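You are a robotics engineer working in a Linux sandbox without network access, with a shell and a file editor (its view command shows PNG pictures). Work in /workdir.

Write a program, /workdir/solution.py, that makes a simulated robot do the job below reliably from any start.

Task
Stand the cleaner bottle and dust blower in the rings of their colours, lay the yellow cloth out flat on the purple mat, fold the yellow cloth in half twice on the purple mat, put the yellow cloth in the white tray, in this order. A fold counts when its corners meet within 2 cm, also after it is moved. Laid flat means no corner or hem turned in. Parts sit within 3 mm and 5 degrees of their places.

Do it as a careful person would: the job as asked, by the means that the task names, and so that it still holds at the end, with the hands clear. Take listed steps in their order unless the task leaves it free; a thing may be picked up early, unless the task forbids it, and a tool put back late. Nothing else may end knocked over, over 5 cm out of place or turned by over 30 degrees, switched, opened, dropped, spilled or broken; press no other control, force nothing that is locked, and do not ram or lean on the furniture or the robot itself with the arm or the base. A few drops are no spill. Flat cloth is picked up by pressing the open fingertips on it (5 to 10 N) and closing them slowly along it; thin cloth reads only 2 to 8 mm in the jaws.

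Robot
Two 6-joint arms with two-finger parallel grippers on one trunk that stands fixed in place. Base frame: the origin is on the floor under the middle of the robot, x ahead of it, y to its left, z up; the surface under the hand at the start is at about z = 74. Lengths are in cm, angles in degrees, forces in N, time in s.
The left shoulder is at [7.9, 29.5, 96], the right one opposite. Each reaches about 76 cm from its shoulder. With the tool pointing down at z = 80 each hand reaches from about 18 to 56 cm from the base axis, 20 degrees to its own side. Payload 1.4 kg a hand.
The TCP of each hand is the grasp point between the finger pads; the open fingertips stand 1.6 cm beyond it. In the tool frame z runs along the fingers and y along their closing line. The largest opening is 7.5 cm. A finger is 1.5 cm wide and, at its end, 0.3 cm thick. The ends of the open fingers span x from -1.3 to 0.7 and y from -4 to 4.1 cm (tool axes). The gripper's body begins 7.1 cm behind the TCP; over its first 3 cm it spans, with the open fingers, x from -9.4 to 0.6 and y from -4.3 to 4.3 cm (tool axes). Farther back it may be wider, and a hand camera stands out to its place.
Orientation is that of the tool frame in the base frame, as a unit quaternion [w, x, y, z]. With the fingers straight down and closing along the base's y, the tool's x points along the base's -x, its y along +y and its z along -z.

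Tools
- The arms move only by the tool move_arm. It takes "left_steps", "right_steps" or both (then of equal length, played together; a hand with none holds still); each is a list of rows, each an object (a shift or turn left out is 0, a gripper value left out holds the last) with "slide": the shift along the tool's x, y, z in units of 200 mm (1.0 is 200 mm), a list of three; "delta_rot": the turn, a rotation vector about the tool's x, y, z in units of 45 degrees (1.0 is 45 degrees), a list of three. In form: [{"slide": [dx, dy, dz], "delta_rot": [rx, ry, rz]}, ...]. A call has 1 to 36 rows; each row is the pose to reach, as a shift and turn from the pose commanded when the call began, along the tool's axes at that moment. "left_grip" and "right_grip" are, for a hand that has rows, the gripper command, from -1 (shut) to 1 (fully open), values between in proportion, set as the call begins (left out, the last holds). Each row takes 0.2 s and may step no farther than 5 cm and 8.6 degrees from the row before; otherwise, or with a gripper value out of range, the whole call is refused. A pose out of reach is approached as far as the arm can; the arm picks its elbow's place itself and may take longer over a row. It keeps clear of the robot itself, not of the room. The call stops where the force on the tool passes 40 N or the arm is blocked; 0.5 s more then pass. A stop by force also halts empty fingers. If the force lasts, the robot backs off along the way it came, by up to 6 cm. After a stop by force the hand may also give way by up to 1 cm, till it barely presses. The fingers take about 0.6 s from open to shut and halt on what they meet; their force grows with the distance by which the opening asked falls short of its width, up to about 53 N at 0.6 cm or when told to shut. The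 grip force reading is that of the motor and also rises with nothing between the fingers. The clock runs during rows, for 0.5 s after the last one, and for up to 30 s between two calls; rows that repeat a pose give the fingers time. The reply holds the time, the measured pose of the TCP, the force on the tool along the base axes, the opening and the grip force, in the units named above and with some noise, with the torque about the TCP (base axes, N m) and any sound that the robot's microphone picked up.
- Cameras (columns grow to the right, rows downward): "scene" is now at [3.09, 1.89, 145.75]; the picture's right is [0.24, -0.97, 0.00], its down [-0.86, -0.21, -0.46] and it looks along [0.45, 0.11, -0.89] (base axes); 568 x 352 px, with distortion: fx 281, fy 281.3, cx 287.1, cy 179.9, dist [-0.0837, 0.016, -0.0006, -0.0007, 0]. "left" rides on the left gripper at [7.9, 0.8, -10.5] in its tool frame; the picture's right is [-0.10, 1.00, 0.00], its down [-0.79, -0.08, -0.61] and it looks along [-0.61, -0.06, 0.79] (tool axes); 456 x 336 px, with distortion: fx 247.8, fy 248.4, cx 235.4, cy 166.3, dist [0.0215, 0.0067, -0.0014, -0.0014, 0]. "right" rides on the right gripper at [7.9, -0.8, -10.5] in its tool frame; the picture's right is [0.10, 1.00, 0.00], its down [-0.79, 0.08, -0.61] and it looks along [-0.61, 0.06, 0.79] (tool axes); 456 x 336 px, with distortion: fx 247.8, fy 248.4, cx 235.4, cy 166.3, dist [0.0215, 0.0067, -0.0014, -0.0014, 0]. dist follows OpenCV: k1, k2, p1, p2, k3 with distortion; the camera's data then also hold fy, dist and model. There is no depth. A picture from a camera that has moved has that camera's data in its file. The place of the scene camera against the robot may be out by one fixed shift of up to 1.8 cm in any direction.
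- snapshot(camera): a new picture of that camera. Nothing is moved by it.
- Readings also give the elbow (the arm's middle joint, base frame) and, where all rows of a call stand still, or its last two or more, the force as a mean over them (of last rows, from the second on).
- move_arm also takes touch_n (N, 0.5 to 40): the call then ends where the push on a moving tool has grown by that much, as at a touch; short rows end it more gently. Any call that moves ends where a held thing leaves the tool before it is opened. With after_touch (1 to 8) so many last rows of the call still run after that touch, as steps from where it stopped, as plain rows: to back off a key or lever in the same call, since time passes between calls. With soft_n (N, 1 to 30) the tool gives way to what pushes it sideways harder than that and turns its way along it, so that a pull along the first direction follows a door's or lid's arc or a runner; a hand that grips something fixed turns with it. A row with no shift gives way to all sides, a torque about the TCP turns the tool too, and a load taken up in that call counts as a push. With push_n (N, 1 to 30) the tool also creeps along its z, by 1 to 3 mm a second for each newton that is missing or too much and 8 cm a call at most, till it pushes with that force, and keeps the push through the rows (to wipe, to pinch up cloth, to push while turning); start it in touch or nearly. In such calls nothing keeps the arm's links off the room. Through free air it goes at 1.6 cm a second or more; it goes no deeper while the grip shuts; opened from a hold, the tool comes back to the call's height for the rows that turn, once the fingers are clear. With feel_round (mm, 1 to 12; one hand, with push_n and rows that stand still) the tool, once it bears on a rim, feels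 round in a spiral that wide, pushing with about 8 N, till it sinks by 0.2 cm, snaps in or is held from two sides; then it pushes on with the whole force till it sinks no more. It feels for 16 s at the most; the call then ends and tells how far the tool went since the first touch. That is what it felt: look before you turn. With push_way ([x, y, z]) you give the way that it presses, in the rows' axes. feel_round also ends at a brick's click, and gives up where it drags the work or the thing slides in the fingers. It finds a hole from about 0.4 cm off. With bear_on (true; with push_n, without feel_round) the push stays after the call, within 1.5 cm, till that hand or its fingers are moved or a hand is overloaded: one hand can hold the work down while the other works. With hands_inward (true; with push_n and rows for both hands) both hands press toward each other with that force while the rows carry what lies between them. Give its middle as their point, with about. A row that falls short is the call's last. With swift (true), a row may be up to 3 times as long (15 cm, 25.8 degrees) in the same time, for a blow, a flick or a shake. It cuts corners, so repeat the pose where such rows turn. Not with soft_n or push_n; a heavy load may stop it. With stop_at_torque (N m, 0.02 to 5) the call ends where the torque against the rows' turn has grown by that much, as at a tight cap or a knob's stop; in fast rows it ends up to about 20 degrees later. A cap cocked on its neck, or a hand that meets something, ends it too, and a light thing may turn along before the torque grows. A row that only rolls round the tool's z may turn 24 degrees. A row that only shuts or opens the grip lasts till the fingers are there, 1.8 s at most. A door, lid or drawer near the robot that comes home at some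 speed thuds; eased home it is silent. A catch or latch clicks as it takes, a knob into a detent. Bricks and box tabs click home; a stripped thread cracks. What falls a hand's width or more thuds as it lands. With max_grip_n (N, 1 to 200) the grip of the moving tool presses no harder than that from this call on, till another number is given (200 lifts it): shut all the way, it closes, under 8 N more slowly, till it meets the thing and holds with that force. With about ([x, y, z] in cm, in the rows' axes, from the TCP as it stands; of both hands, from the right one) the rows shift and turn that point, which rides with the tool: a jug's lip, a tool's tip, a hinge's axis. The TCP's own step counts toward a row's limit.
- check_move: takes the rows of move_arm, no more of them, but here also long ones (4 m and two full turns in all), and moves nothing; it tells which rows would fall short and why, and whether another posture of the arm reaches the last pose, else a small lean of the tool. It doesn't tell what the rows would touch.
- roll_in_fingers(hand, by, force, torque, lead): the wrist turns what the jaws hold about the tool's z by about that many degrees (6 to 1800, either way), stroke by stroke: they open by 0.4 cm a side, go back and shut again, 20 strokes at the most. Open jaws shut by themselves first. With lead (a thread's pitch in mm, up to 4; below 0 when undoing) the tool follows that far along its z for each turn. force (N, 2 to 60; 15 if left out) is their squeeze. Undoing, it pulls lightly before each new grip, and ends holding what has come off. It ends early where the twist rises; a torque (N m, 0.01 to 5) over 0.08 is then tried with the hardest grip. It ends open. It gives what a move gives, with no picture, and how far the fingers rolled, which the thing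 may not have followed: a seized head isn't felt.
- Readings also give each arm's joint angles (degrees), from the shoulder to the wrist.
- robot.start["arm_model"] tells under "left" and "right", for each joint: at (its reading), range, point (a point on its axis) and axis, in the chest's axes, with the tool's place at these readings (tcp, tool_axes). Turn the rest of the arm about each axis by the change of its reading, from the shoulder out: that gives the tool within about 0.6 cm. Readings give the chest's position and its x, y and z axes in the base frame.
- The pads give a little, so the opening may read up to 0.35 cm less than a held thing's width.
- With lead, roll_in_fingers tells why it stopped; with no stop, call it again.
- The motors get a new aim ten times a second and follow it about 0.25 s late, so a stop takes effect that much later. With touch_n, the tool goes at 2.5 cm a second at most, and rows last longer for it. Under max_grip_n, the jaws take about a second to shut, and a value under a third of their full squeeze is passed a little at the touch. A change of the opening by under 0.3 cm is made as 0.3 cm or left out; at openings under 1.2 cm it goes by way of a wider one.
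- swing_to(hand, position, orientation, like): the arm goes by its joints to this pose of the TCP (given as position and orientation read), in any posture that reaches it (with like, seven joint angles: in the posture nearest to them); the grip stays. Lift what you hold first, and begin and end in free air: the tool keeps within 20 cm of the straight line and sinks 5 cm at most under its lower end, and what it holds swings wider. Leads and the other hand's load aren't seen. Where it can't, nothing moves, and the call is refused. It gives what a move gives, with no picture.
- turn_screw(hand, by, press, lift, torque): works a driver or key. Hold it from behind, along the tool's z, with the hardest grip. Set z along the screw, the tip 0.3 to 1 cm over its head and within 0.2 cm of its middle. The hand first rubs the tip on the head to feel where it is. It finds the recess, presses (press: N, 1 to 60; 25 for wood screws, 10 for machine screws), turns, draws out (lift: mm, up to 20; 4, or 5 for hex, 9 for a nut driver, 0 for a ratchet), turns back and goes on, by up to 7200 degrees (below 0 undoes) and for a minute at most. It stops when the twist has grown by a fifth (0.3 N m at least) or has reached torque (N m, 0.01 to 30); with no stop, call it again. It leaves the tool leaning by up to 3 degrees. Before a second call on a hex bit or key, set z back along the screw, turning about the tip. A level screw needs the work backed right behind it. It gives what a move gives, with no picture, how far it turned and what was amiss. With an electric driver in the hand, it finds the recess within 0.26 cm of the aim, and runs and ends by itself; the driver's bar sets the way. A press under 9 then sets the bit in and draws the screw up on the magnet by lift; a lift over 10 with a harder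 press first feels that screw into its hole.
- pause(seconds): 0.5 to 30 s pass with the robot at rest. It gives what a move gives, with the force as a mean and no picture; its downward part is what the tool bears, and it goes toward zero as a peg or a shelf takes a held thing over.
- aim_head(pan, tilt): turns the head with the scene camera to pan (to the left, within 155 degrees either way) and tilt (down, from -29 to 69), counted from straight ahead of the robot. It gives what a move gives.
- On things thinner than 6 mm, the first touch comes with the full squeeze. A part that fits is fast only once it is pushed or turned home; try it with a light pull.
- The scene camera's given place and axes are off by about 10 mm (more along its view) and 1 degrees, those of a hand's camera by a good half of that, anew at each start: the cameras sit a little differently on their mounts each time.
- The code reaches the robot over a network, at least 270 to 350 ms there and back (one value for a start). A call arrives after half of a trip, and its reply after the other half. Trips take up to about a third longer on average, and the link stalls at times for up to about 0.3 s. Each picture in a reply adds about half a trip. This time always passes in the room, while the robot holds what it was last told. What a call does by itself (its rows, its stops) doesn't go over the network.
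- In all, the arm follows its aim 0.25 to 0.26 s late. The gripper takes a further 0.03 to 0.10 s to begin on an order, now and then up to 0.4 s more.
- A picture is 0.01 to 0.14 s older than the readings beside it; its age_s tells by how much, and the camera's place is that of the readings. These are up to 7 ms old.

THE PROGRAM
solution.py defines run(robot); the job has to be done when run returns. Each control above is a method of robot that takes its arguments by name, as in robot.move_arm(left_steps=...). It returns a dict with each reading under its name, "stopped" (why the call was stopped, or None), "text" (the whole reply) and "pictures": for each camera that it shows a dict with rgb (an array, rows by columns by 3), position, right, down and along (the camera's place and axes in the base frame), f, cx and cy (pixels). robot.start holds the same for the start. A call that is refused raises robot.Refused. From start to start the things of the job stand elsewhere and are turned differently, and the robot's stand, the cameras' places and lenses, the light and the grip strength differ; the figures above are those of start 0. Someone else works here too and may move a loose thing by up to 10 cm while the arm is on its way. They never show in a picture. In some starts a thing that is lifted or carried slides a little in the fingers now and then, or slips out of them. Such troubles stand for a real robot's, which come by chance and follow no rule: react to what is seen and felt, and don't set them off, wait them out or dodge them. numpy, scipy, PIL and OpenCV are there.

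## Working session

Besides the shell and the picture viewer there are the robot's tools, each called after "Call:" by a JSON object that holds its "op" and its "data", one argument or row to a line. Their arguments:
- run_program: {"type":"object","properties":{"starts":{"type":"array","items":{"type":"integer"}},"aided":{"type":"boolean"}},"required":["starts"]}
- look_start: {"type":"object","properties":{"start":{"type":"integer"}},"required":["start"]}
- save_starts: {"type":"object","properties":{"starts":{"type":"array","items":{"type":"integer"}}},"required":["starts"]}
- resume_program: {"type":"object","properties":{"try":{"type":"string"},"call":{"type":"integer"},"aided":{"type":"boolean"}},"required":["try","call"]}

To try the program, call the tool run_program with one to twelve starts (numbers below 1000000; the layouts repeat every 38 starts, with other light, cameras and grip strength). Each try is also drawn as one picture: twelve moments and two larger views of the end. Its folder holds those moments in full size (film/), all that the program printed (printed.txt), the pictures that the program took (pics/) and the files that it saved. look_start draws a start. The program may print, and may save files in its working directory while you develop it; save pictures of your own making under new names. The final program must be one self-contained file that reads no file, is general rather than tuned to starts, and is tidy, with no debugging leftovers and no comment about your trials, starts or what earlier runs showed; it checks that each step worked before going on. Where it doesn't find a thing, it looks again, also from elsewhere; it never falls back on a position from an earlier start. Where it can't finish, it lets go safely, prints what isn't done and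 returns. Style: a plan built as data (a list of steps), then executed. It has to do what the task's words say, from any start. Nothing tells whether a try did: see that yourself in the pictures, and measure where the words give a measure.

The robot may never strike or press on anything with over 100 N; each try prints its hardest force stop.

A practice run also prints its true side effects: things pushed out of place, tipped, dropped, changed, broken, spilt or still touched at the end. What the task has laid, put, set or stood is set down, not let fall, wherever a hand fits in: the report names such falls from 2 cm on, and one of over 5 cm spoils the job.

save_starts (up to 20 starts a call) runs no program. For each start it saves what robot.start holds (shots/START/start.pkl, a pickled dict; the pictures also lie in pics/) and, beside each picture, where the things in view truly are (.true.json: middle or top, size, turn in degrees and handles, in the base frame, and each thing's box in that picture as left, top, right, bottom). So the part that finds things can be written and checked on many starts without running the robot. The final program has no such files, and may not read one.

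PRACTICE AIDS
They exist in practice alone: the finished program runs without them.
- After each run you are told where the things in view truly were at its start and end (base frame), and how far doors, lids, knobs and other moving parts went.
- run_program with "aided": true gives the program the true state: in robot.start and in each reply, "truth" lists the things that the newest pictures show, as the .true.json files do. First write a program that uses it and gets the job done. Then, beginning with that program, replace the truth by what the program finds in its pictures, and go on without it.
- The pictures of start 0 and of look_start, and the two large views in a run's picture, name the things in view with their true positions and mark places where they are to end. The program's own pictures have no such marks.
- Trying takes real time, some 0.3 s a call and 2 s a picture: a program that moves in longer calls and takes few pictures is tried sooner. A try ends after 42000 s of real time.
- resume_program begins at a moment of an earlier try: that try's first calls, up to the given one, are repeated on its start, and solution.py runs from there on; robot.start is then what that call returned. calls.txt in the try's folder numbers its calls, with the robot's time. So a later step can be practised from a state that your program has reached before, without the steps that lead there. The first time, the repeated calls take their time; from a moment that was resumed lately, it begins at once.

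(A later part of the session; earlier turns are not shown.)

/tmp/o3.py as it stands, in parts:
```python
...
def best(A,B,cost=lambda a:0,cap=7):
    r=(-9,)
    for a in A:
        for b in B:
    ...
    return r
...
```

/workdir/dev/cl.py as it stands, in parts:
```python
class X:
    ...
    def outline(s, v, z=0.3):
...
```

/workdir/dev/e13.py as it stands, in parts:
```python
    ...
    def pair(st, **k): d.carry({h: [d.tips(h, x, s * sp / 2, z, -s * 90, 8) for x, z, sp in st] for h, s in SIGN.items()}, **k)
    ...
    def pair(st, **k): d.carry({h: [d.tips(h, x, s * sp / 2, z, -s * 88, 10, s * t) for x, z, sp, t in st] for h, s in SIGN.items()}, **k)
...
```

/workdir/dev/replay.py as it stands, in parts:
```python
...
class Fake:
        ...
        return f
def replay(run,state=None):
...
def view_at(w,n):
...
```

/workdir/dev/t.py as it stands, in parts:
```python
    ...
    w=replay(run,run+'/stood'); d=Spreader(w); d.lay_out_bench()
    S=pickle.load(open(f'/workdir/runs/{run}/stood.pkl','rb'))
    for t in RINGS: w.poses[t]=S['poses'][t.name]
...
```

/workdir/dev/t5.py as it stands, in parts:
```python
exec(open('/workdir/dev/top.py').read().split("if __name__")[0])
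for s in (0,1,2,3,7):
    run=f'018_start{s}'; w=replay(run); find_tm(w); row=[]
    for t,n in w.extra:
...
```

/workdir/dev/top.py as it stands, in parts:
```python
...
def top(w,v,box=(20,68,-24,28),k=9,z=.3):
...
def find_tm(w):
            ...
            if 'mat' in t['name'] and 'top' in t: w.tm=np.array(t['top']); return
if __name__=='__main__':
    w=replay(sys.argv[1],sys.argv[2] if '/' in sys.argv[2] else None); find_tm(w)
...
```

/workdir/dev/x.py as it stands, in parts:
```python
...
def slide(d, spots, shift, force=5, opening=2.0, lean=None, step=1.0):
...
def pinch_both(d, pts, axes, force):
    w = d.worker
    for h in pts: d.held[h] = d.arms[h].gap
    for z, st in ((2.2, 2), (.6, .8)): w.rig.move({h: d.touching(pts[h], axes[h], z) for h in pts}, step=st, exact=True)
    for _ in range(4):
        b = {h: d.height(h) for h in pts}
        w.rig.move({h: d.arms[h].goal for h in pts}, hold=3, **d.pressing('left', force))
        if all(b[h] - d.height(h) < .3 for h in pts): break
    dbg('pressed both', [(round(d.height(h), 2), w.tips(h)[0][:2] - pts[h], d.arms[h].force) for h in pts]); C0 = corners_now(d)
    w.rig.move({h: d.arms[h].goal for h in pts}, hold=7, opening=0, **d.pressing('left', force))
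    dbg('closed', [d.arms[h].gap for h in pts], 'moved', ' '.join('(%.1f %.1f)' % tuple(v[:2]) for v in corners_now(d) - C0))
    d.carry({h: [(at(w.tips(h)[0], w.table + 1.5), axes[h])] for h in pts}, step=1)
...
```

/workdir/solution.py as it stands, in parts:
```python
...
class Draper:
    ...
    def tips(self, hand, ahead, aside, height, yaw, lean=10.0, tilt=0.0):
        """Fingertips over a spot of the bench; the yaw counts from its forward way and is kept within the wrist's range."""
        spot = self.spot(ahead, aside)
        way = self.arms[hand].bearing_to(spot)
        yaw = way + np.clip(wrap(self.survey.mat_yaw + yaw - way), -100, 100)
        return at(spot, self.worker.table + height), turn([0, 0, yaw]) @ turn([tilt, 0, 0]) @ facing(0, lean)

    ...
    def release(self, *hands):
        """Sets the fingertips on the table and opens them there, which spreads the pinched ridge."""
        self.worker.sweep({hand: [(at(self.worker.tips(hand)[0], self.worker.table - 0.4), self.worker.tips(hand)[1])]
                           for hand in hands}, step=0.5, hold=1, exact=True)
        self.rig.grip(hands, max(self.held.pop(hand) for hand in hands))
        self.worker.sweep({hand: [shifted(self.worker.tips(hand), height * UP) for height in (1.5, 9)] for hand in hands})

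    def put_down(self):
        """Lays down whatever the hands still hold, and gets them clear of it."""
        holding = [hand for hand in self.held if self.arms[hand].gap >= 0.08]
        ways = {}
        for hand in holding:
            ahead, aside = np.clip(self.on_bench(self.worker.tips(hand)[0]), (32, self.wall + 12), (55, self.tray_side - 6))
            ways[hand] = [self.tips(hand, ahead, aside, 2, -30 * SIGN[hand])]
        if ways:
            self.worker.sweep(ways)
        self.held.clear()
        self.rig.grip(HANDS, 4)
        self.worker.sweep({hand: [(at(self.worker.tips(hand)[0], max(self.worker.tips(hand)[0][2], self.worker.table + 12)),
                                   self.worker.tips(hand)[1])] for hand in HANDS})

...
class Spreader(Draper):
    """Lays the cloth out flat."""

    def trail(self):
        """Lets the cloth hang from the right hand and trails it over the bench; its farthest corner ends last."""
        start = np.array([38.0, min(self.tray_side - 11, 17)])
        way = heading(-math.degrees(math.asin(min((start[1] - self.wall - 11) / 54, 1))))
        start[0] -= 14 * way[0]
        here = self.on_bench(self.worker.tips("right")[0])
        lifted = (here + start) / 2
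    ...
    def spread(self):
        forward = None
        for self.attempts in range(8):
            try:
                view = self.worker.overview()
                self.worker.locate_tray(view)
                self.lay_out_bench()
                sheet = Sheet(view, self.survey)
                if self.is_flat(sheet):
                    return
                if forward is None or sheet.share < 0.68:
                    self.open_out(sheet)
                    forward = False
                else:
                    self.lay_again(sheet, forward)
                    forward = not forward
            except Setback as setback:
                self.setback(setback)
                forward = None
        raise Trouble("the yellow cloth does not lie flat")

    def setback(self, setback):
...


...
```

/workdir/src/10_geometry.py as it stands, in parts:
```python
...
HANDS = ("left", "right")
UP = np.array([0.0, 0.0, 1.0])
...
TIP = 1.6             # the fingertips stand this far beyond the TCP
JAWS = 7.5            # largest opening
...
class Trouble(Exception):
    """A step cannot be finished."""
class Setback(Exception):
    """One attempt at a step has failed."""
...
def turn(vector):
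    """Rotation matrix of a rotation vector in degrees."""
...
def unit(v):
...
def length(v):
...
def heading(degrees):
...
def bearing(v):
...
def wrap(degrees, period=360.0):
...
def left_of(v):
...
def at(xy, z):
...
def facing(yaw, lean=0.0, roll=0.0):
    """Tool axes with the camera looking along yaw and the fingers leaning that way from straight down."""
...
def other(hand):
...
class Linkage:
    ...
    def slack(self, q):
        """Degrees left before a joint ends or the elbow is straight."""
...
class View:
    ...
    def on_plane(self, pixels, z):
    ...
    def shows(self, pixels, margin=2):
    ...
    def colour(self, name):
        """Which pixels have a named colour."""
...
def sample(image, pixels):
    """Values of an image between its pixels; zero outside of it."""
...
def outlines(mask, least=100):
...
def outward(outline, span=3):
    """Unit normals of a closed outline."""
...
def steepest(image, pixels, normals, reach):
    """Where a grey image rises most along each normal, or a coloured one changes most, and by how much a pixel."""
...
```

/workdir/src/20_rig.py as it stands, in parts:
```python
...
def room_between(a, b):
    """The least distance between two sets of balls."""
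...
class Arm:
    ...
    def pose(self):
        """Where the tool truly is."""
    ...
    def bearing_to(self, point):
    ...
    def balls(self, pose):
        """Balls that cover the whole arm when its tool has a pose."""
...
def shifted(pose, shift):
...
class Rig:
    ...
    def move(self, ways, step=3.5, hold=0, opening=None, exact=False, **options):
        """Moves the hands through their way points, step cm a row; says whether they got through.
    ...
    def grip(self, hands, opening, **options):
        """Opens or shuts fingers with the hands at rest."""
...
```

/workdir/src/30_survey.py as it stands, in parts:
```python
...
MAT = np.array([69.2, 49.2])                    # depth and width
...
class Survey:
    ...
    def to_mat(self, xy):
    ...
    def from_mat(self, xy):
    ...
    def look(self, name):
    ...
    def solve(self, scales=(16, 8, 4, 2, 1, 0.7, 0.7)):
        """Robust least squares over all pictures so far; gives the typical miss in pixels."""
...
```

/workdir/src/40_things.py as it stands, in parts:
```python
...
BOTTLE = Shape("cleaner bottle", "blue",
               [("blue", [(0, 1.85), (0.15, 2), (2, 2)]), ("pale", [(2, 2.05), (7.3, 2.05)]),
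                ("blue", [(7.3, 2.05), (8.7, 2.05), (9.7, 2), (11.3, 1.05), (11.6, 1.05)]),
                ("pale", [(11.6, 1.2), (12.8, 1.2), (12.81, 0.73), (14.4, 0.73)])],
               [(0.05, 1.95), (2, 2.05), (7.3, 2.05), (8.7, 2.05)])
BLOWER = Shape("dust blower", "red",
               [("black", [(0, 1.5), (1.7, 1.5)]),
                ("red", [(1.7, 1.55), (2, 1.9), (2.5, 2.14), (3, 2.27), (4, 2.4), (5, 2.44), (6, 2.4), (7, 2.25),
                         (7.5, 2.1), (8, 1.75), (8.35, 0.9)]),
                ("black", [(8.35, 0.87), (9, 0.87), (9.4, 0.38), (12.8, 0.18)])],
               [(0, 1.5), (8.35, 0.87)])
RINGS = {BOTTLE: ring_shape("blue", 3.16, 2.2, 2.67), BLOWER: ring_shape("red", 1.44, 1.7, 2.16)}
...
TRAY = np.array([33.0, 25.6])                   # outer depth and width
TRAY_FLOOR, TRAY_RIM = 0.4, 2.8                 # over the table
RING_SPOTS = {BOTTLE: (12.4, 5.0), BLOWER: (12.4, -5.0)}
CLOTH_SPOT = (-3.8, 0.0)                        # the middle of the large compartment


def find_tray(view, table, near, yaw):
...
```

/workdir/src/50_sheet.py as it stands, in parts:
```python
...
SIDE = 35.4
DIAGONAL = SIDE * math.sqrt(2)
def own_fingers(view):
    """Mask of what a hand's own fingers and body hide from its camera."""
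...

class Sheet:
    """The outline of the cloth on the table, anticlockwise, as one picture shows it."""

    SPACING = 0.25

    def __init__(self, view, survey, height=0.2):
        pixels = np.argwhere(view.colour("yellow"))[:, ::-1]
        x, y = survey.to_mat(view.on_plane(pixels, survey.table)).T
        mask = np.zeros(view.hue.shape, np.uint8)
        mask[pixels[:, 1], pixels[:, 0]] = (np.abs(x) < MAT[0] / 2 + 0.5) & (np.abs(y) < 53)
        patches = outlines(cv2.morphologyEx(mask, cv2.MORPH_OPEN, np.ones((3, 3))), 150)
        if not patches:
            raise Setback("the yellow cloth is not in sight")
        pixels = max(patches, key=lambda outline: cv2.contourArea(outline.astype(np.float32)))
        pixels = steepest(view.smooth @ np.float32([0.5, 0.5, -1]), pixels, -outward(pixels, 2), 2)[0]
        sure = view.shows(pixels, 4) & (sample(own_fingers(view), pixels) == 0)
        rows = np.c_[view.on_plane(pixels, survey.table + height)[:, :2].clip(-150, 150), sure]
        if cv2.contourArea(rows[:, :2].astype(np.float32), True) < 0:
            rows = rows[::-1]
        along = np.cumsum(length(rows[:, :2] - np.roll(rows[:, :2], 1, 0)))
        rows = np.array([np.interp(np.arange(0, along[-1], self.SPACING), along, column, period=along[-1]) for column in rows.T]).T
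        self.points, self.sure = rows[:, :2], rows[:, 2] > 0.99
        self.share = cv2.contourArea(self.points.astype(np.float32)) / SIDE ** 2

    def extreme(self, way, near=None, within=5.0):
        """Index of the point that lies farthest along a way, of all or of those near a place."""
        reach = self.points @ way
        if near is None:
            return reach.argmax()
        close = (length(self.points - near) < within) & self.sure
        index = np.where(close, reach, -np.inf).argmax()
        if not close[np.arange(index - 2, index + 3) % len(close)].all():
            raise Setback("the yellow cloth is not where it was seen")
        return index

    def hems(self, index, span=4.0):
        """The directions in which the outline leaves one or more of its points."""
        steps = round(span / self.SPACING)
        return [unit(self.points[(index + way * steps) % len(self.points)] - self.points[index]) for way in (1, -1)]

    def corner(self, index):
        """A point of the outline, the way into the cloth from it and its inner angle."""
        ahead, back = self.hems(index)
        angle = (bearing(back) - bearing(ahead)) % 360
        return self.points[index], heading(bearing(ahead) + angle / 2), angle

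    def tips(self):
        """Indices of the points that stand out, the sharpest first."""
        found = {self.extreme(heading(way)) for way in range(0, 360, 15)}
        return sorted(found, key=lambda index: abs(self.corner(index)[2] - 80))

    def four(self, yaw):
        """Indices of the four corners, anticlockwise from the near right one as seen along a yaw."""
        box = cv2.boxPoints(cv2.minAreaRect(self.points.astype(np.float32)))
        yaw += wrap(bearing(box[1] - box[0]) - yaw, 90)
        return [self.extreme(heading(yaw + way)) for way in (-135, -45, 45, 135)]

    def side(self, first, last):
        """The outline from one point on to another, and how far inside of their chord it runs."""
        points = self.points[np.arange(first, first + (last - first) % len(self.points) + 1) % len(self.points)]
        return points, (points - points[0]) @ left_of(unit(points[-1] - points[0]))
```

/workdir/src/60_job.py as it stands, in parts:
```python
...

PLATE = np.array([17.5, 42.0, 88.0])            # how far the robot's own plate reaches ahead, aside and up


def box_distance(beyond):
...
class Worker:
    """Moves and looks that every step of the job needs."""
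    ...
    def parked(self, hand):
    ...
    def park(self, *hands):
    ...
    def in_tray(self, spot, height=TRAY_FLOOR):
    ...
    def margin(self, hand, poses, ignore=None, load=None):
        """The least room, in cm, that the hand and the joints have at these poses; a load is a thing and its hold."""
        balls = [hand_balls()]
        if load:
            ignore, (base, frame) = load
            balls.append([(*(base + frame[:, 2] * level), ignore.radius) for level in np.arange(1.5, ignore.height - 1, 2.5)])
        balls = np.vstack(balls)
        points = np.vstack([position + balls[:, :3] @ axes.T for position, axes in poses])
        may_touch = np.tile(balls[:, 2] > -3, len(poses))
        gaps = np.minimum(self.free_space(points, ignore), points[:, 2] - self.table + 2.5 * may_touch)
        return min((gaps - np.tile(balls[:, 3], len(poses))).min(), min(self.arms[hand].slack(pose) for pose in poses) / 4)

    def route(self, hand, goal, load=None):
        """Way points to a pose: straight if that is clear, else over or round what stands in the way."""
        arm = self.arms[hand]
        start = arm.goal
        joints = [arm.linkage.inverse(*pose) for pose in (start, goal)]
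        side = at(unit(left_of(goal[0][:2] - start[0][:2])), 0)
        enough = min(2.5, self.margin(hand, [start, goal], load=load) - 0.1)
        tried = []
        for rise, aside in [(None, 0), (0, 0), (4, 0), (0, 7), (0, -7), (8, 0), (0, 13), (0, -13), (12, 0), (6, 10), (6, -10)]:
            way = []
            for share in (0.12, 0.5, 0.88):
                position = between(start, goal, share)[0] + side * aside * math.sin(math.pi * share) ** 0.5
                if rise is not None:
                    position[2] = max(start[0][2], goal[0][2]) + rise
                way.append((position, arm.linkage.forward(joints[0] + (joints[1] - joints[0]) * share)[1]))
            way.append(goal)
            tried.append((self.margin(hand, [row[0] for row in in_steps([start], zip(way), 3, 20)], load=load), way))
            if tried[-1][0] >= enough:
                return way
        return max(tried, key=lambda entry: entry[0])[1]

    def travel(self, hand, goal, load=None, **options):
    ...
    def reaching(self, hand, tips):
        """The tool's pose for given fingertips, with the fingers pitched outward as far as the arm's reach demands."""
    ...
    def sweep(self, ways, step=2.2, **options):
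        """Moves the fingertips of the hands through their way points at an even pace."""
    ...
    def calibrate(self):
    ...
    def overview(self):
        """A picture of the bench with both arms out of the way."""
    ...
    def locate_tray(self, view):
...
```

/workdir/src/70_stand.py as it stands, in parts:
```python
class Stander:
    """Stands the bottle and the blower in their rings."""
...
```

```bash
cd /workdir && mkdir -p old && cp src/80_cloth.py old/80_cloth_v1.py && cp src/50_sheet.py old/50_sheet_v1.py && cp dev/x.py old/x_v1.py && python - <<'E'
p='src/50_sheet.py'; s=open(p).read()
s=s[:s.index("class Sheet:")]+'''class Sheet:
    """The outline of the cloth on the table, anticlockwise, as one picture shows it."""

    SPACING = 0.25

    def __init__(self, view, survey, height=0.2):
        pixels = np.argwhere(view.colour("yellow"))[:, ::-1]
        x, y = survey.to_mat(view.on_plane(pixels, survey.table)).T
        mask = np.zeros(view.hue.shape, np.uint8)
        mask[pixels[:, 1], pixels[:, 0]] = (np.abs(x) < MAT[0] / 2 + 0.5) & (np.abs(y) < 53)
        patches = outlines(cv2.morphologyEx(mask, cv2.MORPH_OPEN, np.ones((3, 3))), 150)
        if not patches:
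            raise Setback("the yellow cloth is not in sight")
        patches.sort(key=lambda outline: -cv2.contourArea(outline.astype(np.float32)))
        patches = [self.traced(view, pixels, survey.table + height) for pixels in patches]
        self.points, self.sure = patches[0][:, :2], patches[0][:, 2] > 0.99
        self.share = cv2.contourArea(self.points.astype(np.float32)) / SIDE ** 2
        self.borders = np.vstack([np.c_[rows[:, :2], -outward(rows[:, :2]), rows[:, 3]][rows[:, 2] > 0.99] for rows in patches])

    def traced(self, view, pixels, z):
        """Evenly spaced points of an outline, with whether each is a true edge and whether the mat lies beyond it."""
        normals = outward(pixels, 2)
        pixels = steepest(view.smooth @ np.float32([0.5, 0.5, -1]), pixels, -normals, 2)[0]
        sure = view.shows(pixels, 4) & (sample(own_fingers(view), pixels) == 0)
        rows = np.c_[view.on_plane(pixels, z)[:, :2].clip(-150, 150), sure, sample(view.colour("purple"), pixels + 4 * normals)]
        if cv2.contourArea(rows[:, :2].astype(np.float32), True) < 0:
            rows = rows[::-1]
        along = np.cumsum(length(rows[:, :2] - np.roll(rows[:, :2], 1, 0)))
        return np.array([np.interp(np.arange(0, along[-1], self.SPACING), along, column, period=along[-1]) for column in rows.T]).T

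    def extreme(self, way, near=None, within=5.0):
        """Index of the point that lies farthest along a way, of all or of those near a place."""
        reach = self.points @ way
        if near is None:
            return reach.argmax()
        close = (length(self.points - near) < within) & self.sure
        index = np.where(close, reach, -np.inf).argmax()
        if not close[np.arange(index - 2, index + 3) % len(close)].all():
            raise Setback("the yellow cloth is not where it was seen")
        return index

    def hems(self, index, span=4.0):
        """The directions in which the outline leaves one of its points."""
        steps = round(span / self.SPACING)
        return [unit(self.points[(index + way * steps) % len(self.points)] - self.points[index]) for way in (1, -1)]

    def corner(self, index):
        """A point of the outline, the way into the cloth from it and its inner angle."""
        ahead, back = self.hems(index)
        angle = (bearing(back) - bearing(ahead)) % 360
        return self.points[index], heading(bearing(ahead) + angle / 2), angle

    def tips(self):
        """Indices of the points that stand out, the sharpest first."""
        found = []
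        for index in sorted({self.extreme(heading(way)) for way in range(0, 360, 15)}, key=lambda k: max(self.corner(k)[2], 60)):
            if self.sure[index] and all(length(self.points[index] - self.points[known]) > 3 for known in found):
                found.append(index)
        return found

    def bulge(self, first, last):
        """How far the outline from one point on to another strays from their chord."""
        points = self.points[np.arange(first, first + (last - first) % len(self.points) + 1) % len(self.points)]
        return np.abs((points - points[0]) @ left_of(unit(points[-1] - points[0]))).max()

    def edge_offset(self, place, inward, reach, on_mat=False):
        """How far inward of a place the edge runs that has the cloth on that side."""
        across, along = ((self.borders[:, :2] - place) @ np.c_[inward, left_of(inward)]).T
        near = (np.abs(across) < reach) & (np.abs(along) < 1.6) & (self.borders[:, 2:4] @ inward > 0.8)
        near &= self.borders[:, 4] >= 0.5 * on_mat
        if near.sum() < 4:
            raise Setback("the yellow cloth is not where it was seen")
        return np.median(across[near])

    def corner_near(self, place, hems, reach, on_mat=False):
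        """The corner near a place from which the outline leaves along two hems, taken anticlockwise."""
        normals = np.array([left_of(hems[0]), -left_of(hems[1])])
        for far, within in ((2.5 + reach / 2, reach), (2.5, 1.2)):
            place = place + np.linalg.solve(normals, [self.edge_offset(place + far * hem, normal, within, on_mat)
                                                      for hem, normal in zip(hems, normals)])
        return place


class Quad:
    """The four straight edges that fit an outline best."""

    def __init__(self, sheet, yaw):
        box = cv2.boxPoints(cv2.minAreaRect(sheet.points.astype(np.float32)))
        yaw += wrap(bearing(box[1] - box[0]) - yaw, 90)
        tips = sheet.points[[sheet.extreme(heading(yaw + way)) for way in (-135, -45, 45, 135)]]
        normals, offsets = [], []
        for a, b in zip(tips, np.roll(tips, -1, 0)):
            along, across = ((sheet.points - a) @ np.c_[unit(b - a), left_of(unit(b - a))]).T
            points = np.vstack([a, b, sheet.points[(np.abs(across) < 2.5) & (along > 1) & (along < length(b - a) - 1)]])
            line = cv2.fitLine(points.astype(np.float32), cv2.DIST_L1, 0, 0.01, 0.01).ravel().astype(float)
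            normals.append(left_of(line[:2]) * np.sign(line[:2] @ (b - a)))
            offsets.append(normals[-1] @ line[2:])
        normals, offsets = np.array(normals), np.array(offsets)
        # Anticlockwise from the near right corner; the sides are the right, far, left and near one.
        self.corners = np.array([np.linalg.lstsq(normals[[k - 1, k]], offsets[[k - 1, k]], rcond=None)[0] for k in range(4)])
        self.sides = length(np.roll(self.corners, -1, 0) - self.corners)
        self.middle = self.corners.mean(0)
        self.left = unit(self.corners[2:].sum(0) - self.corners[:2].sum(0))
        self.ahead = -left_of(self.left)
        self.ragged = np.abs((sheet.points @ normals.T - offsets).min(1)).max()
        self.blunt = max(length(sheet.points - corner).min() for corner in self.corners)

    def hems(self, k):
        return unit(self.corners[[(k + 1) % 4, k - 1]] - self.corners[k])

    def measures(self, depth, width, leeway):
        """Whether its sides are as long as given."""
        return np.abs(self.sides - [depth, width, depth, width]).max() < leeway
'''
open(p,'w').write(s)

p='src/60_job.py'; s=open(p).read()
old=s[s.index("        return min((gaps - np.tile"):s.index("    def route(")]
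new='''        arm, neighbour = self.arms[hand], self.arms[other(hand)]
        beside = neighbour.balls(neighbour.goal)
        return min((gaps - np.tile(balls[:, 3], len(poses))).min(),
                   *(min(arm.slack(pose) / 4, room_between(arm.balls(pose), beside) - ARMS_APART) for pose in poses))

'''
s=s.replace(old,new)
s=s.replace('''PLATE = np.array([17.5, 42.0, 88.0])            # how far the robot's own plate reaches ahead, aside and up
''','''PLATE = np.array([17.5, 42.0, 88.0])            # how far the robot's own plate reaches ahead, aside and up
ARMS_APART = 3.5                                # the robot keeps its arms this far from each other
''')
open(p,'w').write(s)
E
cat > src/80_cloth.py <<'E'


# ---------------------------------------------------------------- handling the cloth

SIGN = {"left": 1, "right": -1}
PINCH = 4.0             # the opening from which the cloth is pinched up
EDGE_DEPTH = 1.45       # from a hem to the middle of a pinch that has one finger beyond the hem
TIP_DEPTH = 2.8         # from a tip to the middle of a pinch that has both fingers on the cloth
INSET = 1.6             # along a hem, from its end to a pinch
EMPTY = 0.08            # the opening under which the jaws hold nothing


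class Draper:
    """Pinches up the cloth, carries it over the mat and lets go of it."""

    def __init__(self, worker):
        self.worker = worker
        self.rig, self.survey, self.arms = worker.rig, worker.survey, worker.arms
        self.held = set()

    def survey_bench(self):
        """Looks at the cloth and chooses the line along which it is laid: before the robot, on the mat, clear of the tray."""
        view = self.worker.overview()
        self.worker.locate_tray(view)
        x, y = self.survey.to_mat(np.mean([arm.linkage.base for arm in self.arms.values()], 0))
        tray = self.survey.to_mat(self.worker.tray[0])[1] - TRAY[1] / 2
        middle = min(np.clip(y, -4.5, 2), tray - SIDE / 2 - 2)
        self.origin = np.array([x - 6, middle])
        self.near, self.wall, self.tray_side = -MAT[0] / 2 - self.origin[0], -52 - middle, tray - middle
        return Sheet(view, self.survey)

    def spot(self, ahead, aside):
        return self.survey.from_mat(self.origin + [ahead, aside])

    def on_bench(self, point):
        return self.survey.to_mat(point) - self.origin

    def on_mat(self, points):
        return bool(np.all(np.abs(self.survey.to_mat(points)) < MAT / 2))

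    def above(self, point, height, axes):
        """Fingertips at a height over a point."""
        return at(point, self.worker.table + height), axes

    def tips(self, hand, ahead, aside, height, yaw, lean=8.0):
        """Fingertips over a spot of the bench; the yaw counts from its forward way and is kept within the wrist's range."""
        spot = self.spot(ahead, aside)
        way = self.arms[hand].bearing_to(spot)
        return self.above(spot, height, facing(way + np.clip(wrap(self.survey.mat_yaw + yaw - way), -105, 105), lean))

    def touching(self, point, axes, height):
        """The tool's pose that has the fingertips at a height over a point."""
        return at(point, self.worker.table + height) - TIP * axes[:, 2], axes

    def place_of(self, hand):
        return self.worker.tips(hand)[0][:2]

    def height(self, hand):
        position, axes = self.arms[hand].pose
        return position[2] + TIP * axes[2, 2] - self.worker.table

    def sheet(self, camera="scene", height=0.2):
        return Sheet(self.survey.look(camera), self.survey, height)

    def postures(self, hand, point, ridge, lean=8, twists=(0, 15, -15, 30, -30), both_ways=True):
        """Ways to pinch at a point so that the pinched ridge runs along a way, the best first: merit and the tool's axes."""
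        options = []
        for yaw in (0, 180)[:1 + both_ways]:
            for twist in twists:
                for tilt in {lean, -20, -8, 0, 16, 24, 31, 38, 44}:
                    axes = facing(bearing(ridge) + yaw + twist, tilt)
                    margin = self.worker.margin(hand, [self.touching(point, axes, height) for height in (0, 7)])
                    options.append((min(margin, 1.5) - 0.03 * abs(twist) - 0.01 * abs(tilt - lean) - 0.001 * yaw, axes))
        return sorted(options, key=lambda option: -option[0])

    def pair_postures(self, points, ridges, **wishes):
        """Merit and axes of the best way for both hands to pinch at once."""
        options = [[(merit, axes, self.arms[hand].balls(self.touching(points[hand], axes, 0)))
                    for merit, axes in self.postures(hand, points[hand], ridges[hand], **wishes)[:14]] for hand in HANDS]
        pairs = [((a[0], b[0], min(room_between(a[2], b[2]) - ARMS_APART, 1.5)), a[1], b[1]) for a in options[0] for b in options[1]]
        merits, *axes = max(pairs, key=lambda pair: 2 * min(pair[0]) + sum(pair[0]))
        return min(merits), dict(zip(HANDS, axes))

    def hover(self, hand, point, axes, height=6.0):
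        """Brings the opened fingers over a point."""
        if not self.worker.travel(hand, self.touching(point, axes, height), opening=PINCH, hold=1, max_grip_n=200):
            raise Setback(f"the {hand} hand does not get at the yellow cloth")

    def bear_down(self, hands, force, shifts=None, **options):
        """Keeps the fingertips pressed on the table, at rest or while they slide."""
        down = unit(np.mean([self.arms[hand].told[1].T @ -UP for hand in hands], 0))
        self.rig.move({hand: shifted(self.arms[hand].goal, at(shifts[hand], 0) if shifts else 0) for hand in hands},
                      step=0.8, push_n=force, push_way=down.tolist(), **options)

    def settle(self, hands, force):
        """Lowers the fingertips till they bear on what is under them."""
        for _ in range(4):
            before = {hand: self.height(hand) for hand in hands}
            self.bear_down(hands, force, hold=3)
            if all(before[hand] - self.height(hand) < 0.3 for hand in hands):
                return

    def pinch(self, points, axes, tries=2):
        """Presses the open fingertips on the cloth and closes them along it; where that leaves them empty, harder."""
        for force in (6, 10)[:tries]:
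            for height, step in ((2.4, 2), (0.7, 0.8)):
                self.rig.move({hand: self.touching(points[hand], axes[hand], height) for hand in points}, step=step, exact=True)
            self.settle(points, force)
            self.bear_down(points, force, hold=7, opening=0)
            self.held.update(points)
            if not self.worker.sweep({hand: [self.above(self.place_of(hand), 1.8, axes[hand])] for hand in points}, step=1):
                self.rig.grip(points, 0)
            points = {hand: points[hand] for hand in points if self.arms[hand].gap < EMPTY}
            if not points:
                return
            self.held.difference_update(points)
            self.rig.grip(points, PINCH + 1)
        raise Setback("the fingers came up empty")

    def pinch_tip(self, hand, sheet, index):
        """Pinches a tip of the outline after a look at it from close by."""
        tip, inward, _ = sheet.corner(index)
        axes = self.postures(hand, tip + TIP_DEPTH * inward, inward)[0][1]
        self.hover(hand, tip + TIP_DEPTH * inward, axes)
        sheet = self.sheet(hand)
        tip, inward, _ = sheet.corner(sheet.extreme(-inward, tip))
        self.pinch({hand: tip + TIP_DEPTH * inward}, {hand: axes})

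    @staticmethod
    def hem_grips(corners, hems):
        """Where the hands pinch a hem that runs anticlockwise from the left one's corner, and the ways along it."""
        ridges = {"left": hems["left"][0], "right": hems["right"][1]}
        return {hand: corners[hand] + INSET * ridges[hand] + SIGN[hand] * EDGE_DEPTH * left_of(ridges[hand]) for hand in HANDS}, ridges

    def hem_postures(self, corners, hems):
        return self.pair_postures(*self.hem_grips(corners, hems), twists=(0, 12, -12), both_ways=False)

    def pinch_hem(self, corners, hems, tries=2):
        """Pinches both ends of a hem from its edge; gives the corners as the hands' cameras saw them."""
        points, axes = self.hem_grips(corners, hems)[0], self.hem_postures(corners, hems)[1]
        seen = {}
        for hand in HANDS:
            self.hover(hand, points[hand], axes[hand])
            seen[hand] = self.sheet(hand).corner_near(corners[hand], hems[hand], 2.5)
        self.pinch(self.hem_grips(seen, hems)[0], axes, tries)
        return seen

    def carry(self, ways, **options):
        if not self.worker.sweep(ways, **options) or any(self.arms[hand].gap < EMPTY for hand in self.held):
            raise Setback("the yellow cloth did not come along")

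    def rise(self, hands, height=8.0):
        self.held.difference_update(hands)
        self.worker.sweep({hand: [shifted(self.worker.tips(hand), up * UP) for up in (1.5, height)] for hand in hands})

    def lower(self, hands, height):
        self.worker.sweep({hand: [self.above(self.place_of(hand), height, self.worker.tips(hand)[1])] for hand in hands},
                          step=0.6, exact=True)

    def release(self, *hands):
        """Sets the fingertips on the table and opens them there, which spreads the pinched ridge."""
        self.lower(hands, -0.2)
        self.rig.grip(hands, PINCH)
        self.rise(hands)

    def put_down(self):
        """Lays down whatever the hands still hold, and gets them clear of it."""
        holding = [hand for hand in HANDS if hand in self.held and self.arms[hand].gap >= EMPTY]
        for hand in HANDS:
            if hand not in holding and length(self.arms[hand].pose[0] - self.worker.parked(hand)[0]) > 2:
                self.rig.grip([hand], PINCH)
                self.rise([hand], max(2, 10 - self.height(hand)))
                self.worker.park(hand)
        if holding:
            middle = self.on_bench(np.mean([self.place_of(hand) for hand in holding], 0))
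            shift = self.spot(*np.clip(middle, (32, self.wall + 28), (52, self.tray_side - 18))) - self.spot(*middle)
            self.worker.sweep({hand: [self.above(self.place_of(hand) + shift, height, self.worker.tips(hand)[1])
                                      for height in (max(self.height(hand), 7), 2)] for hand in holding})
            self.release(*holding)
        self.held.clear()

    def apart(self):
        return length(self.place_of("left") - self.place_of("right"))


class Spreader(Draper):
    """Lays the cloth out flat."""

    def trail(self):
        """Lets the cloth hang from the right hand and trails it over the bench; a corner ends farthest from the hand."""
        start = np.array([38.0, min(self.tray_side - 11, 17)])
        way = heading(-math.degrees(math.asin(min((start[1] - self.wall - 11) / 54, 1))))
        start[0] -= 14 * way[0]
        lifted = (self.on_bench(self.place_of("right")) + start) / 2
        self.carry({"right": [self.tips("right", *lifted, 36, 30), self.tips("right", *start, 52, 60)]}, step=2.8, hold=4)
        self.carry({"right": [self.tips("right", *(start + far * way), height, yaw)
                              for far, height, yaw in ((1, 47, 60), (38, 8, 50), (54, 3, 45))]})

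    def fetch(self, sheet, index):
        """Lifts the cloth with the left hand and lays it where the right one gets at it."""
        self.pinch_tip("left", sheet, index)
        here = self.on_bench(self.place_of("left"))
        self.carry({"left": [self.tips("left", *here, 20, -20), self.tips("left", 34, min(here[1], 12), 46, -30),
                             self.tips("left", 34, 6, 30, -30), self.tips("left", 36, -10, 3, -40)]})
        self.release("left")

    def reachable_tips(self, hand, sheet):
        return [index for index in sheet.tips() if self.postures(hand, *sheet.corner(index)[:2])[0][0] > 0.6]

    def carry_pair(self, stations, **options):
        """Carries the cloth between both hands; a station gives ahead, aside, height, their distance and their yaw inward."""
        self.carry({hand: [self.tips(hand, ahead, aside + sign * span / 2, height, -sign * yaw)
                           for ahead, aside, height, span, yaw in stations] for hand, sign in SIGN.items()}, **options)

    def middle(self):
        return self.on_bench((self.place_of("left") + self.place_of("right")) / 2)

    def lay_forward(self, span):
        """Hangs the cloth up near the robot and lays it down away from it: its free hem ends near and clean."""
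        near, aside = max(self.near + 2, 25), min(self.tray_side - 12 - span / 2, 0)
        half_way = (self.middle() + [near + 6, aside]) / 2
        self.carry_pair([(*half_way, 18, min(span, self.apart()) - 1, 45), (near + 3, aside, 39, span - 0.5, 45),
                         (near, aside, 37, span, 45)], hold=4)
        self.carry_pair([(near, aside, 34, span, 45), (near + 27, aside, 7, span, 30), (62, aside, 2, span, 10),
                         (63, aside, 1.5, span - 0.6, 10)])
        self.release(*HANDS)

    def lay_backward(self, span):
        """Hangs the cloth up far from the robot, lays it down toward it and strokes the held corners out."""
        end = max(self.near + 9, 33)
        half_way = (self.middle() + [58, 0]) / 2
        self.carry_pair([(*half_way, 20, span - 0.5, 90), (60, 0, 39, span, 90), (68, 0, 39, span, 90)], hold=4)
        self.carry_pair([(67, 0, 34, span, 90), (end + 8, 0, 6, span, 90), (end + 1, 0, 2.5, span, 90), (end, 0, 2, span - 0.4, 90)])
        self.lower(HANDS, 0.3)
        self.bear_down(HANDS, 5, hold=3)
        stroke = {hand: self.spot(-6, 0.5 * sign) - self.spot(0, 0) for hand, sign in SIGN.items()}
        self.bear_down(HANDS, 5, stroke, hold=1, opening=PINCH)
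        self.rise(HANDS)

    def open_out(self, sheet, attempt):
        """Gets a corner of the heap into the right hand, a shoulder into the left one, and lays the cloth down by them."""
        tips = self.reachable_tips("right", sheet)
        if not tips:
            tips = self.reachable_tips("left", sheet)
            if not tips:
                raise Setback("no hand gets at the yellow cloth")
            return self.fetch(sheet, tips[attempt % len(tips)])
        index = tips[attempt % len(tips)]
        for last in (False, True):
            self.pinch_tip("right", sheet, index)
            self.trail()
            sheet, held = self.sheet(), self.place_of("right")
            distances = length(sheet.points - held)
            index = distances.argmax()
            if last or distances[index] > DIAGONAL - 9:
                break
            self.release("right")
        options = []
        for side in (1, -1):
            way = side * left_of(unit(sheet.points[index] - held))
            shoulder = sheet.points[np.where((distances > 25) & (distances < SIDE), sheet.points @ way, -np.inf).argmax()]
            along = unit(held - shoulder)
            point = shoulder - 2.4 * way + 1.5 * along
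            merit, axes = self.postures("left", point, along)[0]
            options.append((min((shoulder - held) @ way, 10) + 3 * merit, point, axes))
        _, point, axes = max(options, key=lambda option: option[0])
        self.hover("left", point, axes)
        self.pinch({"left": point}, {"left": axes})
        self.lay_forward(self.apart())

    def hems_of(self, sheet):
        """Stretches of the outline that may be whole hems, the cleanest first: their flaw and the indices of their ends."""
        tips, found = sheet.tips(), []
        for first in tips:
            for last in tips:
                span = length(sheet.points[first] - sheet.points[last])
                if 24 < span < SIDE + 2 and sheet.bulge(first, last) < 6:
                    angles = sum(max(abs(sheet.corner(index)[2] - 95) - 15, 0) for index in (first, last))
                    found.append((max(SIDE - 2 - span, 0) + max(sheet.bulge(first, last) - 1.6, 0) + angles / 10, first, last))
        return sorted(found)

    def lay_by_clean_hem(self, sheet):
        """Lays the cloth down by a clean hem, if there is one that the hands can pinch from its edge."""
        for flaw, *ends in self.hems_of(sheet):
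            corners = dict(zip(HANDS, sheet.points[ends]))
            hems = {hand: sheet.hems(index, 6) for hand, index in zip(HANDS, ends)}
            if flaw < 1 and self.hem_postures(corners, hems)[0] > 0:
                self.pinch_hem(corners, hems)
                self.lay_backward(min(self.apart() + 2, SIDE - 2 * INSET))
                return True
        return False

    def lay_by_tips(self, sheet):
        """Lays the cloth down by the best two neighbouring tips that the hands get at."""
        options = []
        for flaw, *ends in self.hems_of(sheet)[:5]:
            ends.sort(key=lambda index: -self.on_bench(sheet.points[index])[1])
            tips, ridges, _ = (dict(zip(HANDS, values)) for values in zip(*map(sheet.corner, ends)))
            merit, axes = self.pair_postures({hand: tips[hand] + TIP_DEPTH * ridges[hand] for hand in HANDS}, ridges,
                                             twists=(0, 25, -25, 50, -50, 75, -75))
            if merit > -1:
                options.append((flaw - 2 * merit, tips, ridges, axes))
        if not options:
            return False
        _, tips, ridges, axes = min(options, key=lambda option: option[0])
        points = {}
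        for hand in HANDS:
            self.hover(hand, tips[hand] + TIP_DEPTH * ridges[hand], axes[hand])
            close = self.sheet(hand)
            points[hand] = close.points[close.extreme(-ridges[hand], tips[hand])] + TIP_DEPTH * ridges[hand]
        self.pinch(points, axes)
        self.lay_forward(min(self.apart() + 1, SIDE - 1.4 * TIP_DEPTH))
        return True

    def is_flat(self, sheet):
        """Whether the cloth lies flat on the mat, where it can be folded."""
        quad = Quad(sheet, self.survey.mat_yaw)
        ahead, aside = self.on_bench(quad.middle)
        return (quad.measures(SIDE, SIDE, 1.1) and quad.ragged < 1.0 and quad.blunt < 1.3 and self.on_mat(quad.corners) and
                40 < ahead < 51 and abs(aside) < 4 and abs(wrap(bearing(quad.ahead) - self.survey.mat_yaw)) < 12)

    def spread(self):
        heaps = 0
        for _ in range(14):
            try:
                sheet = self.survey_bench()
                if self.is_flat(sheet):
                    return
                if not (sheet.share > 0.5 and (self.lay_by_clean_hem(sheet) or self.lay_by_tips(sheet))):
                    heaps += 1
                    self.open_out(sheet, heaps - 1)
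            except Setback:
                self.put_down()
        raise Trouble("the yellow cloth does not lie flat")
E
cat > src/85_fold.py <<'E'


HALF = SIDE / 2 - 0.3       # the width of a folded half


class Folder(Draper):
    """Folds the flat cloth twice and draws it into the tray."""

    def lying(self, depth, width, leeway, what):
        """The edges of the cloth, if it lies on the mat with these measures."""
        quad = Quad(self.survey_bench(), self.survey.mat_yaw)
        if not (quad.measures(depth, width, leeway) and quad.ragged < 2 and self.on_mat(quad.corners)):
            raise Setback(f"the yellow cloth does not lie {what} on the mat")
        return quad

    def pat(self, places, way, stack):
        """Lets go, strokes the freed edge over to its place with the rear finger and pats it down."""
        opening = 3.0
        self.rig.grip(places, opening)
        self.held.clear()
        self.worker.sweep({hand: [self.above(place + (opening / 2 - short) * way, stack + height, self.worker.tips(hand)[1])
                                  for short, height in ((1.7, 0.6), (0.7, 0.3))] for hand, place in places.items()},
                          step=0.8, exact=True)
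        self.settle(places, 3)
        self.rise(places)

    def far_corners(self, quad, guess, reach):
        """The far corners as the hands' cameras see them; one that is hidden is taken to have moved like the other."""
        shifts = {}
        for hand, k in (("left", 2), ("right", 1)):
            try:
                shifts[hand] = self.sheet(hand).corner_near(guess[hand], quad.hems(k), reach, on_mat=True) - guess[hand]
            except Setback:
                pass
        return {hand: guess[hand] + shifts.get(hand, shifts.get(other(hand), 0)) for hand in HANDS}

    def fold_away(self):
        """Takes the near hem with both hands and lays it on the far one."""
        quad = self.lying(SIDE, SIDE, 1.6, "flat")
        self.pinch_hem({"left": quad.corners[3], "right": quad.corners[0]}, {"left": quad.hems(3), "right": quad.hems(0)}, tries=1)
        span = self.apart() + 0.2

        def hands_at(corners, *stations):
            left = unit(corners["left"] - corners["right"])
            middle = (corners["left"] + corners["right"]) / 2 - 0.3 * left
            return {hand: [self.above(middle + short * left_of(left) + sign * span / 2 * left, height, facing(bearing(-sign * left), 20))
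                           for short, height in stations] for hand, sign in SIGN.items()}

        # Lifting the near hem draws the far one toward the robot, to where the hands reach it well.
        drawn = np.clip(self.on_bench(quad.corners[1:3].mean(0))[0] - 52, 6.5, 11.5)
        self.carry(hands_at({"left": quad.corners[3], "right": quad.corners[0]}, (-EDGE_DEPTH, drawn + 7.6)), step=2)
        far = {"left": quad.corners[2] - drawn * quad.ahead, "right": quad.corners[1] - drawn * quad.ahead}
        for station, reach in (((17, 12.5), 4), ((8, 6), 3)):
            self.carry(hands_at(far, station), step=2, hold=1)
            far = self.far_corners(quad, far, reach)
        self.carry(hands_at(far, (4.6, 3.2), (2.6, 1.1)), step=1.6, hold=1)
        self.pat({hand: far[hand] - 0.8 * sign * quad.left for hand, sign in SIGN.items()}, quad.ahead, 0.5)
        self.lying(HALF, SIDE, 1.7, "folded")

    def pinch_left_edge(self, place, along, lean):
        """Pinches all layers of an edge that has the cloth on its right."""
        inward = -left_of(along)
        axes = self.postures("left", place + EDGE_DEPTH * inward, along, lean, twists=(0,), both_ways=False)[0][1]
        self.hover("left", place + EDGE_DEPTH * inward, axes)
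        place = place + (EDGE_DEPTH - 0.15 + self.sheet("left", 0.3).edge_offset(place, inward, 2.5)) * inward
        self.pinch({"left": place}, {"left": axes}, tries=1)
        return place, axes

    def fold_across(self):
        """Takes the left end of the strip and lays it on the right one."""
        quad = self.lying(HALF, SIDE, 1.7, "folded")
        inset = 5.3
        place, axes = self.pinch_left_edge(quad.corners[2] + inset * quad.hems(2)[0], quad.ahead, 25)
        drawn = np.clip(self.tray_side - 5 - self.on_bench(place)[1], 0, 3)
        self.carry({"left": [self.above(place + drawn * quad.left, 11, axes)]})
        guess = quad.corners[1] + (drawn + 4) * quad.left
        corner = self.sheet().corner_near(guess, quad.hems(1), 4, on_mat=True)
        edge, axes = corner + inset * quad.hems(1)[1], facing(bearing(quad.ahead), 38)
        self.carry({"left": [self.above(edge + 17 * quad.left, 13, axes)]}, step=2)
        self.carry({"left": [self.above(edge + short * quad.left, height, axes) for short, height in ((4.4, 3.9), (2.4, 1.8))]},
                   step=1.6, hold=1)
        self.pat({"left": edge - 0.5 * quad.left}, -quad.left, 1.0)
        self.brush(Quad(self.survey_bench(), self.survey.mat_yaw))
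        self.lying(HALF, HALF, 2.2, "folded twice")

    def brush(self, quad):
        """Strokes over the corner that hung free in the second fold and lands turned in."""
        way = heading(bearing(quad.ahead) - 120)
        corner, axes = quad.corners[0] + 1.4 * quad.ahead, facing(bearing(-way), 10)
        self.hover("right", corner - 13 * way, axes)
        self.worker.sweep({"right": [self.above(corner - far * way, height, axes)
                                     for far, height in ((13, 2.4), (10, 1.9), (-2, 1.9), (-3, 6))]}, step=1.2, exact=True)

    def in_compartment(self):
        """Whether the left hand's camera sees the folded cloth lie in the tray's large compartment."""
        worker = self.worker
        middle, yaw = worker.in_tray(CLOTH_SPOT), worker.tray[1]
        worker.travel("left", worker.reaching("left", self.above(middle[:2] + 2 * heading(yaw), 17, facing(yaw, -12))), opening=JAWS, hold=1)
        quad = Quad(self.sheet("left", TRAY_FLOOR + 0.4), yaw)
        inside = np.abs((quad.corners - middle[:2]) @ turn([0, 0, yaw])[:2, :2]).max() < COMPARTMENT / 2
        return inside and quad.measures(HALF, HALF, 2.5)

    def draw_into_tray(self):
        """Draws the cloth by its last fold over the tray's rim, so that its layers stay together."""
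        worker, quad = self.worker, self.lying(HALF, HALF, 2.2, "folded twice")
        place, axes = self.pinch_left_edge(quad.corners[2:].mean(0), quad.ahead, 10)
        way = [(worker.in_tray((CLOTH_SPOT[0], aside), height), facing(worker.tray[1], 10))
               for aside, height in ((-20, 6), (-15, 8), (-3, 8), (3, 5), (7.6, 2.6), (8.4, 1.8))]
        ahead = [tips for tips in way if (tips[0][:2] - place) @ quad.left > 3]
        self.carry({"left": [self.above(place + quad.left, 2, axes)] + ahead}, step=1.5, hold=1)
        self.rig.grip(["left"], 3)
        self.rise(["left"], 10)
        if not self.in_compartment():
            raise Setback("the yellow cloth does not lie folded in the tray")
E
python - <<'E'
p='/workdir/src/40_things.py'; s=open(p).read()
s=s.replace('''CLOTH_SPOT = (-3.8, 0.0)                        # the middle of the large compartment
''','''CLOTH_SPOT = (-3.8, 0.0)                        # the middle of the large compartment
COMPARTMENT = 24.6                              # its depth and width
''')
open(p,'w').write(s)
E
cat > src/90_plan.py <<'E'


# ---------------------------------------------------------------- the plan

# What is to be done, by whom and how, and how many steps to go back after a setback.
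Step = collections.namedtuple("Step", "words hand act arguments back")
PLAN = [Step("stand the cleaner bottle in the blue ring", Stander, Stander.stand, (BOTTLE,), 0),
        Step("stand the dust blower in the red ring", Stander, Stander.stand, (BLOWER,), 0),
        Step("lay the yellow cloth flat on the mat", Spreader, Spreader.spread, (), 0),
        Step("fold the yellow cloth in half", Folder, Folder.fold_away, (), 1),
        Step("fold the yellow cloth in half again", Folder, Folder.fold_across, (), 2),
        Step("put the yellow cloth in the tray", Folder, Folder.draw_into_tray, (), 3)]
SETBACKS = 4


def run(robot):
    worker = Worker(robot)
    crafts = {kind: kind(worker) for kind in (Stander, Spreader, Folder)}
    done, setbacks = 0, 0
    try:
        worker.calibrate()
        while done < len(PLAN):
            step = PLAN[done]
            try:
                getattr(crafts[step.hand], step.act.__name__)(*step.arguments)
                done += 1
            except Setback as setback:
                crafts[step.hand].put_down()
                setbacks += 1
                if setbacks > SETBACKS:
                    raise Trouble(setback)
                done -= step.back
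    except (Trouble, robot.Refused) as trouble:
        print(f"Stopped: {trouble}. Not done: {'; '.join(step.words for step in PLAN[done:])}.")
    worker.park()
E
sed -i '1s/.*/import collections\nimport math/' src/10_geometry.py; head -5 src/10_geometry.py
```

```text
import collections
import math

import cv2
import numpy as np
```

```bash
cd /workdir && cat > dev/t6.py <<'E'
exec(open('/workdir/dev/top.py').read().split("if __name__")[0])
import time
class Stop(Exception): pass
def stop(*a,**k): raise Stop(a[1:])
for s in (0,1,2,3,7):
    run=f'018_start{s}'; w=replay(run); find_tm(w); S=pickle.load(open(f'/workdir/runs/{run}/stood.pkl','rb'))
    w.tray=S['tray']
    for t in RINGS: w.poses[t]=S['poses'][t.name]
    d=Spreader(w); Spreader.hover=stop
    for t,n in w.extra:
        if t!='spread': continue
        v=view_at(w,n); w.overview=lambda: v
        for a in w.arms.values(): a.told=a.read
        t0=time.time(); sh=d.survey_bench(); q=Quad(sh,w.survey.mat_yaw)
        if sh.share<.5: continue
        act='none'
        for name in ('lay_by_clean_hem','lay_by_tips'):
            try: getattr(d,name)(sh)
            except Stop as e: act=name+' '+str(e.args[0][1]); break
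        print(s,n,'%.2f'%sh.share,q.sides,'%.1f %.1f'%(q.ragged,q.blunt),d.is_flat(sh),[('%.1f'%f,sh.points[a].round().tolist(),sh.points[b].round().tolist()) for f,a,b in d.hems_of(sh)[:2]],act,'%.1fs'%(time.time()-t0))
E
python dev/t6.py
```

```text
0 132 0.78 [26.4  29.17 32.7  36.57] 2.2 2.1 False [('0.0', [36.0, 26.0], [40.0, -8.0]), ('6.5', [40.0, -8.0], [67.0, -6.0])] lay_by_clean_hem [37.34 24.5 ] 0.2s
0 302 0.77 [31.25 30.34 31.5  30.62] 2.0 2.2 False [('4.3', [37.0, 20.0], [36.0, -10.0]), ('4.4', [66.0, -13.0], [66.0, 18.0])] lay_by_tips [38.84 18.01] 1.3s
0 323 0.87 [33.21 33.48 31.94 32.57] 2.1 0.4 False [('0.0', [61.0, -14.0], [60.0, 21.0]), ('0.3', [60.0, 21.0], [27.0, 19.0])] lay_by_tips [29.81 17.89] 1.4s
0 343 0.79 [35.95 30.96 25.33 34.42] 2.4 1.6 False [('0.0', [29.0, -14.0], [63.0, -7.0]), ('0.6', [28.0, 19.0], [29.0, -14.0])] lay_by_clean_hem [29.35 17.79] 0.3s
1 334 0.78 [33.54 27.56 32.36 34.57] 3.1 1.5 False [('0.3', [31.0, 20.0], [30.0, -14.0]), ('2.2', [62.0, 13.0], [31.0, 20.0])] lay_by_clean_hem [32.27 18.01] 0.2s
1 569 0.51 [ 7.55 36.18 23.52 43.18] 7.0 2.6 False [('0.7', [39.0, -45.0], [48.0, -10.0]), ('3.4', [23.0, -12.0], [39.0, -45.0])] lay_by_tips [ 45.67 -11.3 ] 1.4s
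1 595 0.58 [39.59 11.38 33.19 32.25] 1.9 3.7 False [('1.7', [38.0, -43.0], [54.0, -11.0]), ('1.8', [49.0, -2.0], [20.0, -17.0])] lay_by_tips [ 51.3  -11.09] 1.1s
2 139 0.87 [30.31 31.54 34.21 36.17] 2.9 1.4 False [('0.0', [34.0, 21.0], [38.0, -14.0]), ('0.7', [69.0, 21.0], [34.0, 21.0])] lay_by_clean_hem [35.81 19.02] 0.2s
2 159 0.83 [29.63 33.8  32.66 33.37] 1.0 0.6 False [('0.2', [67.0, 22.0], [34.0, 20.0]), ('0.5', [34.0, 20.0], [38.0, -13.0])] lay_by_clean_hem [35.87 18.17] 0.3s
2 197 0.71 [33.63 31.79 31.43 23.95] 1.4 1.8 False [('2.9', [68.0, 21.0], [37.0, 18.0]), ('3.0', [71.0, -12.0], [68.0, 21.0])] lay_by_tips [66.09 18.42] 1.1s
3 152 0.71 [29.61 30.99 34.84 26.12] 2.4 1.1 False [('0.0', [68.0, 17.0], [34.0, 15.0]), ('2.8', [67.0, -16.0], [68.0, 17.0])] lay_by_tips [66.45 14.99] 1.4s
3 172 0.68 [29.76 31.09 31.72 25.21] 2.7 0.5 False [('1.9', [67.0, -16.0], [65.0, 17.0]), ('1.9', [65.0, 17.0], [34.0, 15.0])] lay_by_tips [63.63 15.17] 1.4s
3 209 0.52 [26.45 29.94 19.83 27.23] 3.2 2.3 False [('5.6', [60.0, -12.0], [67.0, 16.0]), ('8.4', [49.0, 24.0], [39.0, -1.0])] lay_by_tips [64.09 14.65] 1.1s
7 198 0.52 [ 1.39 49.21  3.1  49.18] 17.1 0.9 False [('0.0', [37.0, -42.0], [48.0, -9.0]), ('6.1', [34.0, -40.0], [48.0, -9.0])] lay_by_tips [ 45.59 -10.32] 1.4s
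```

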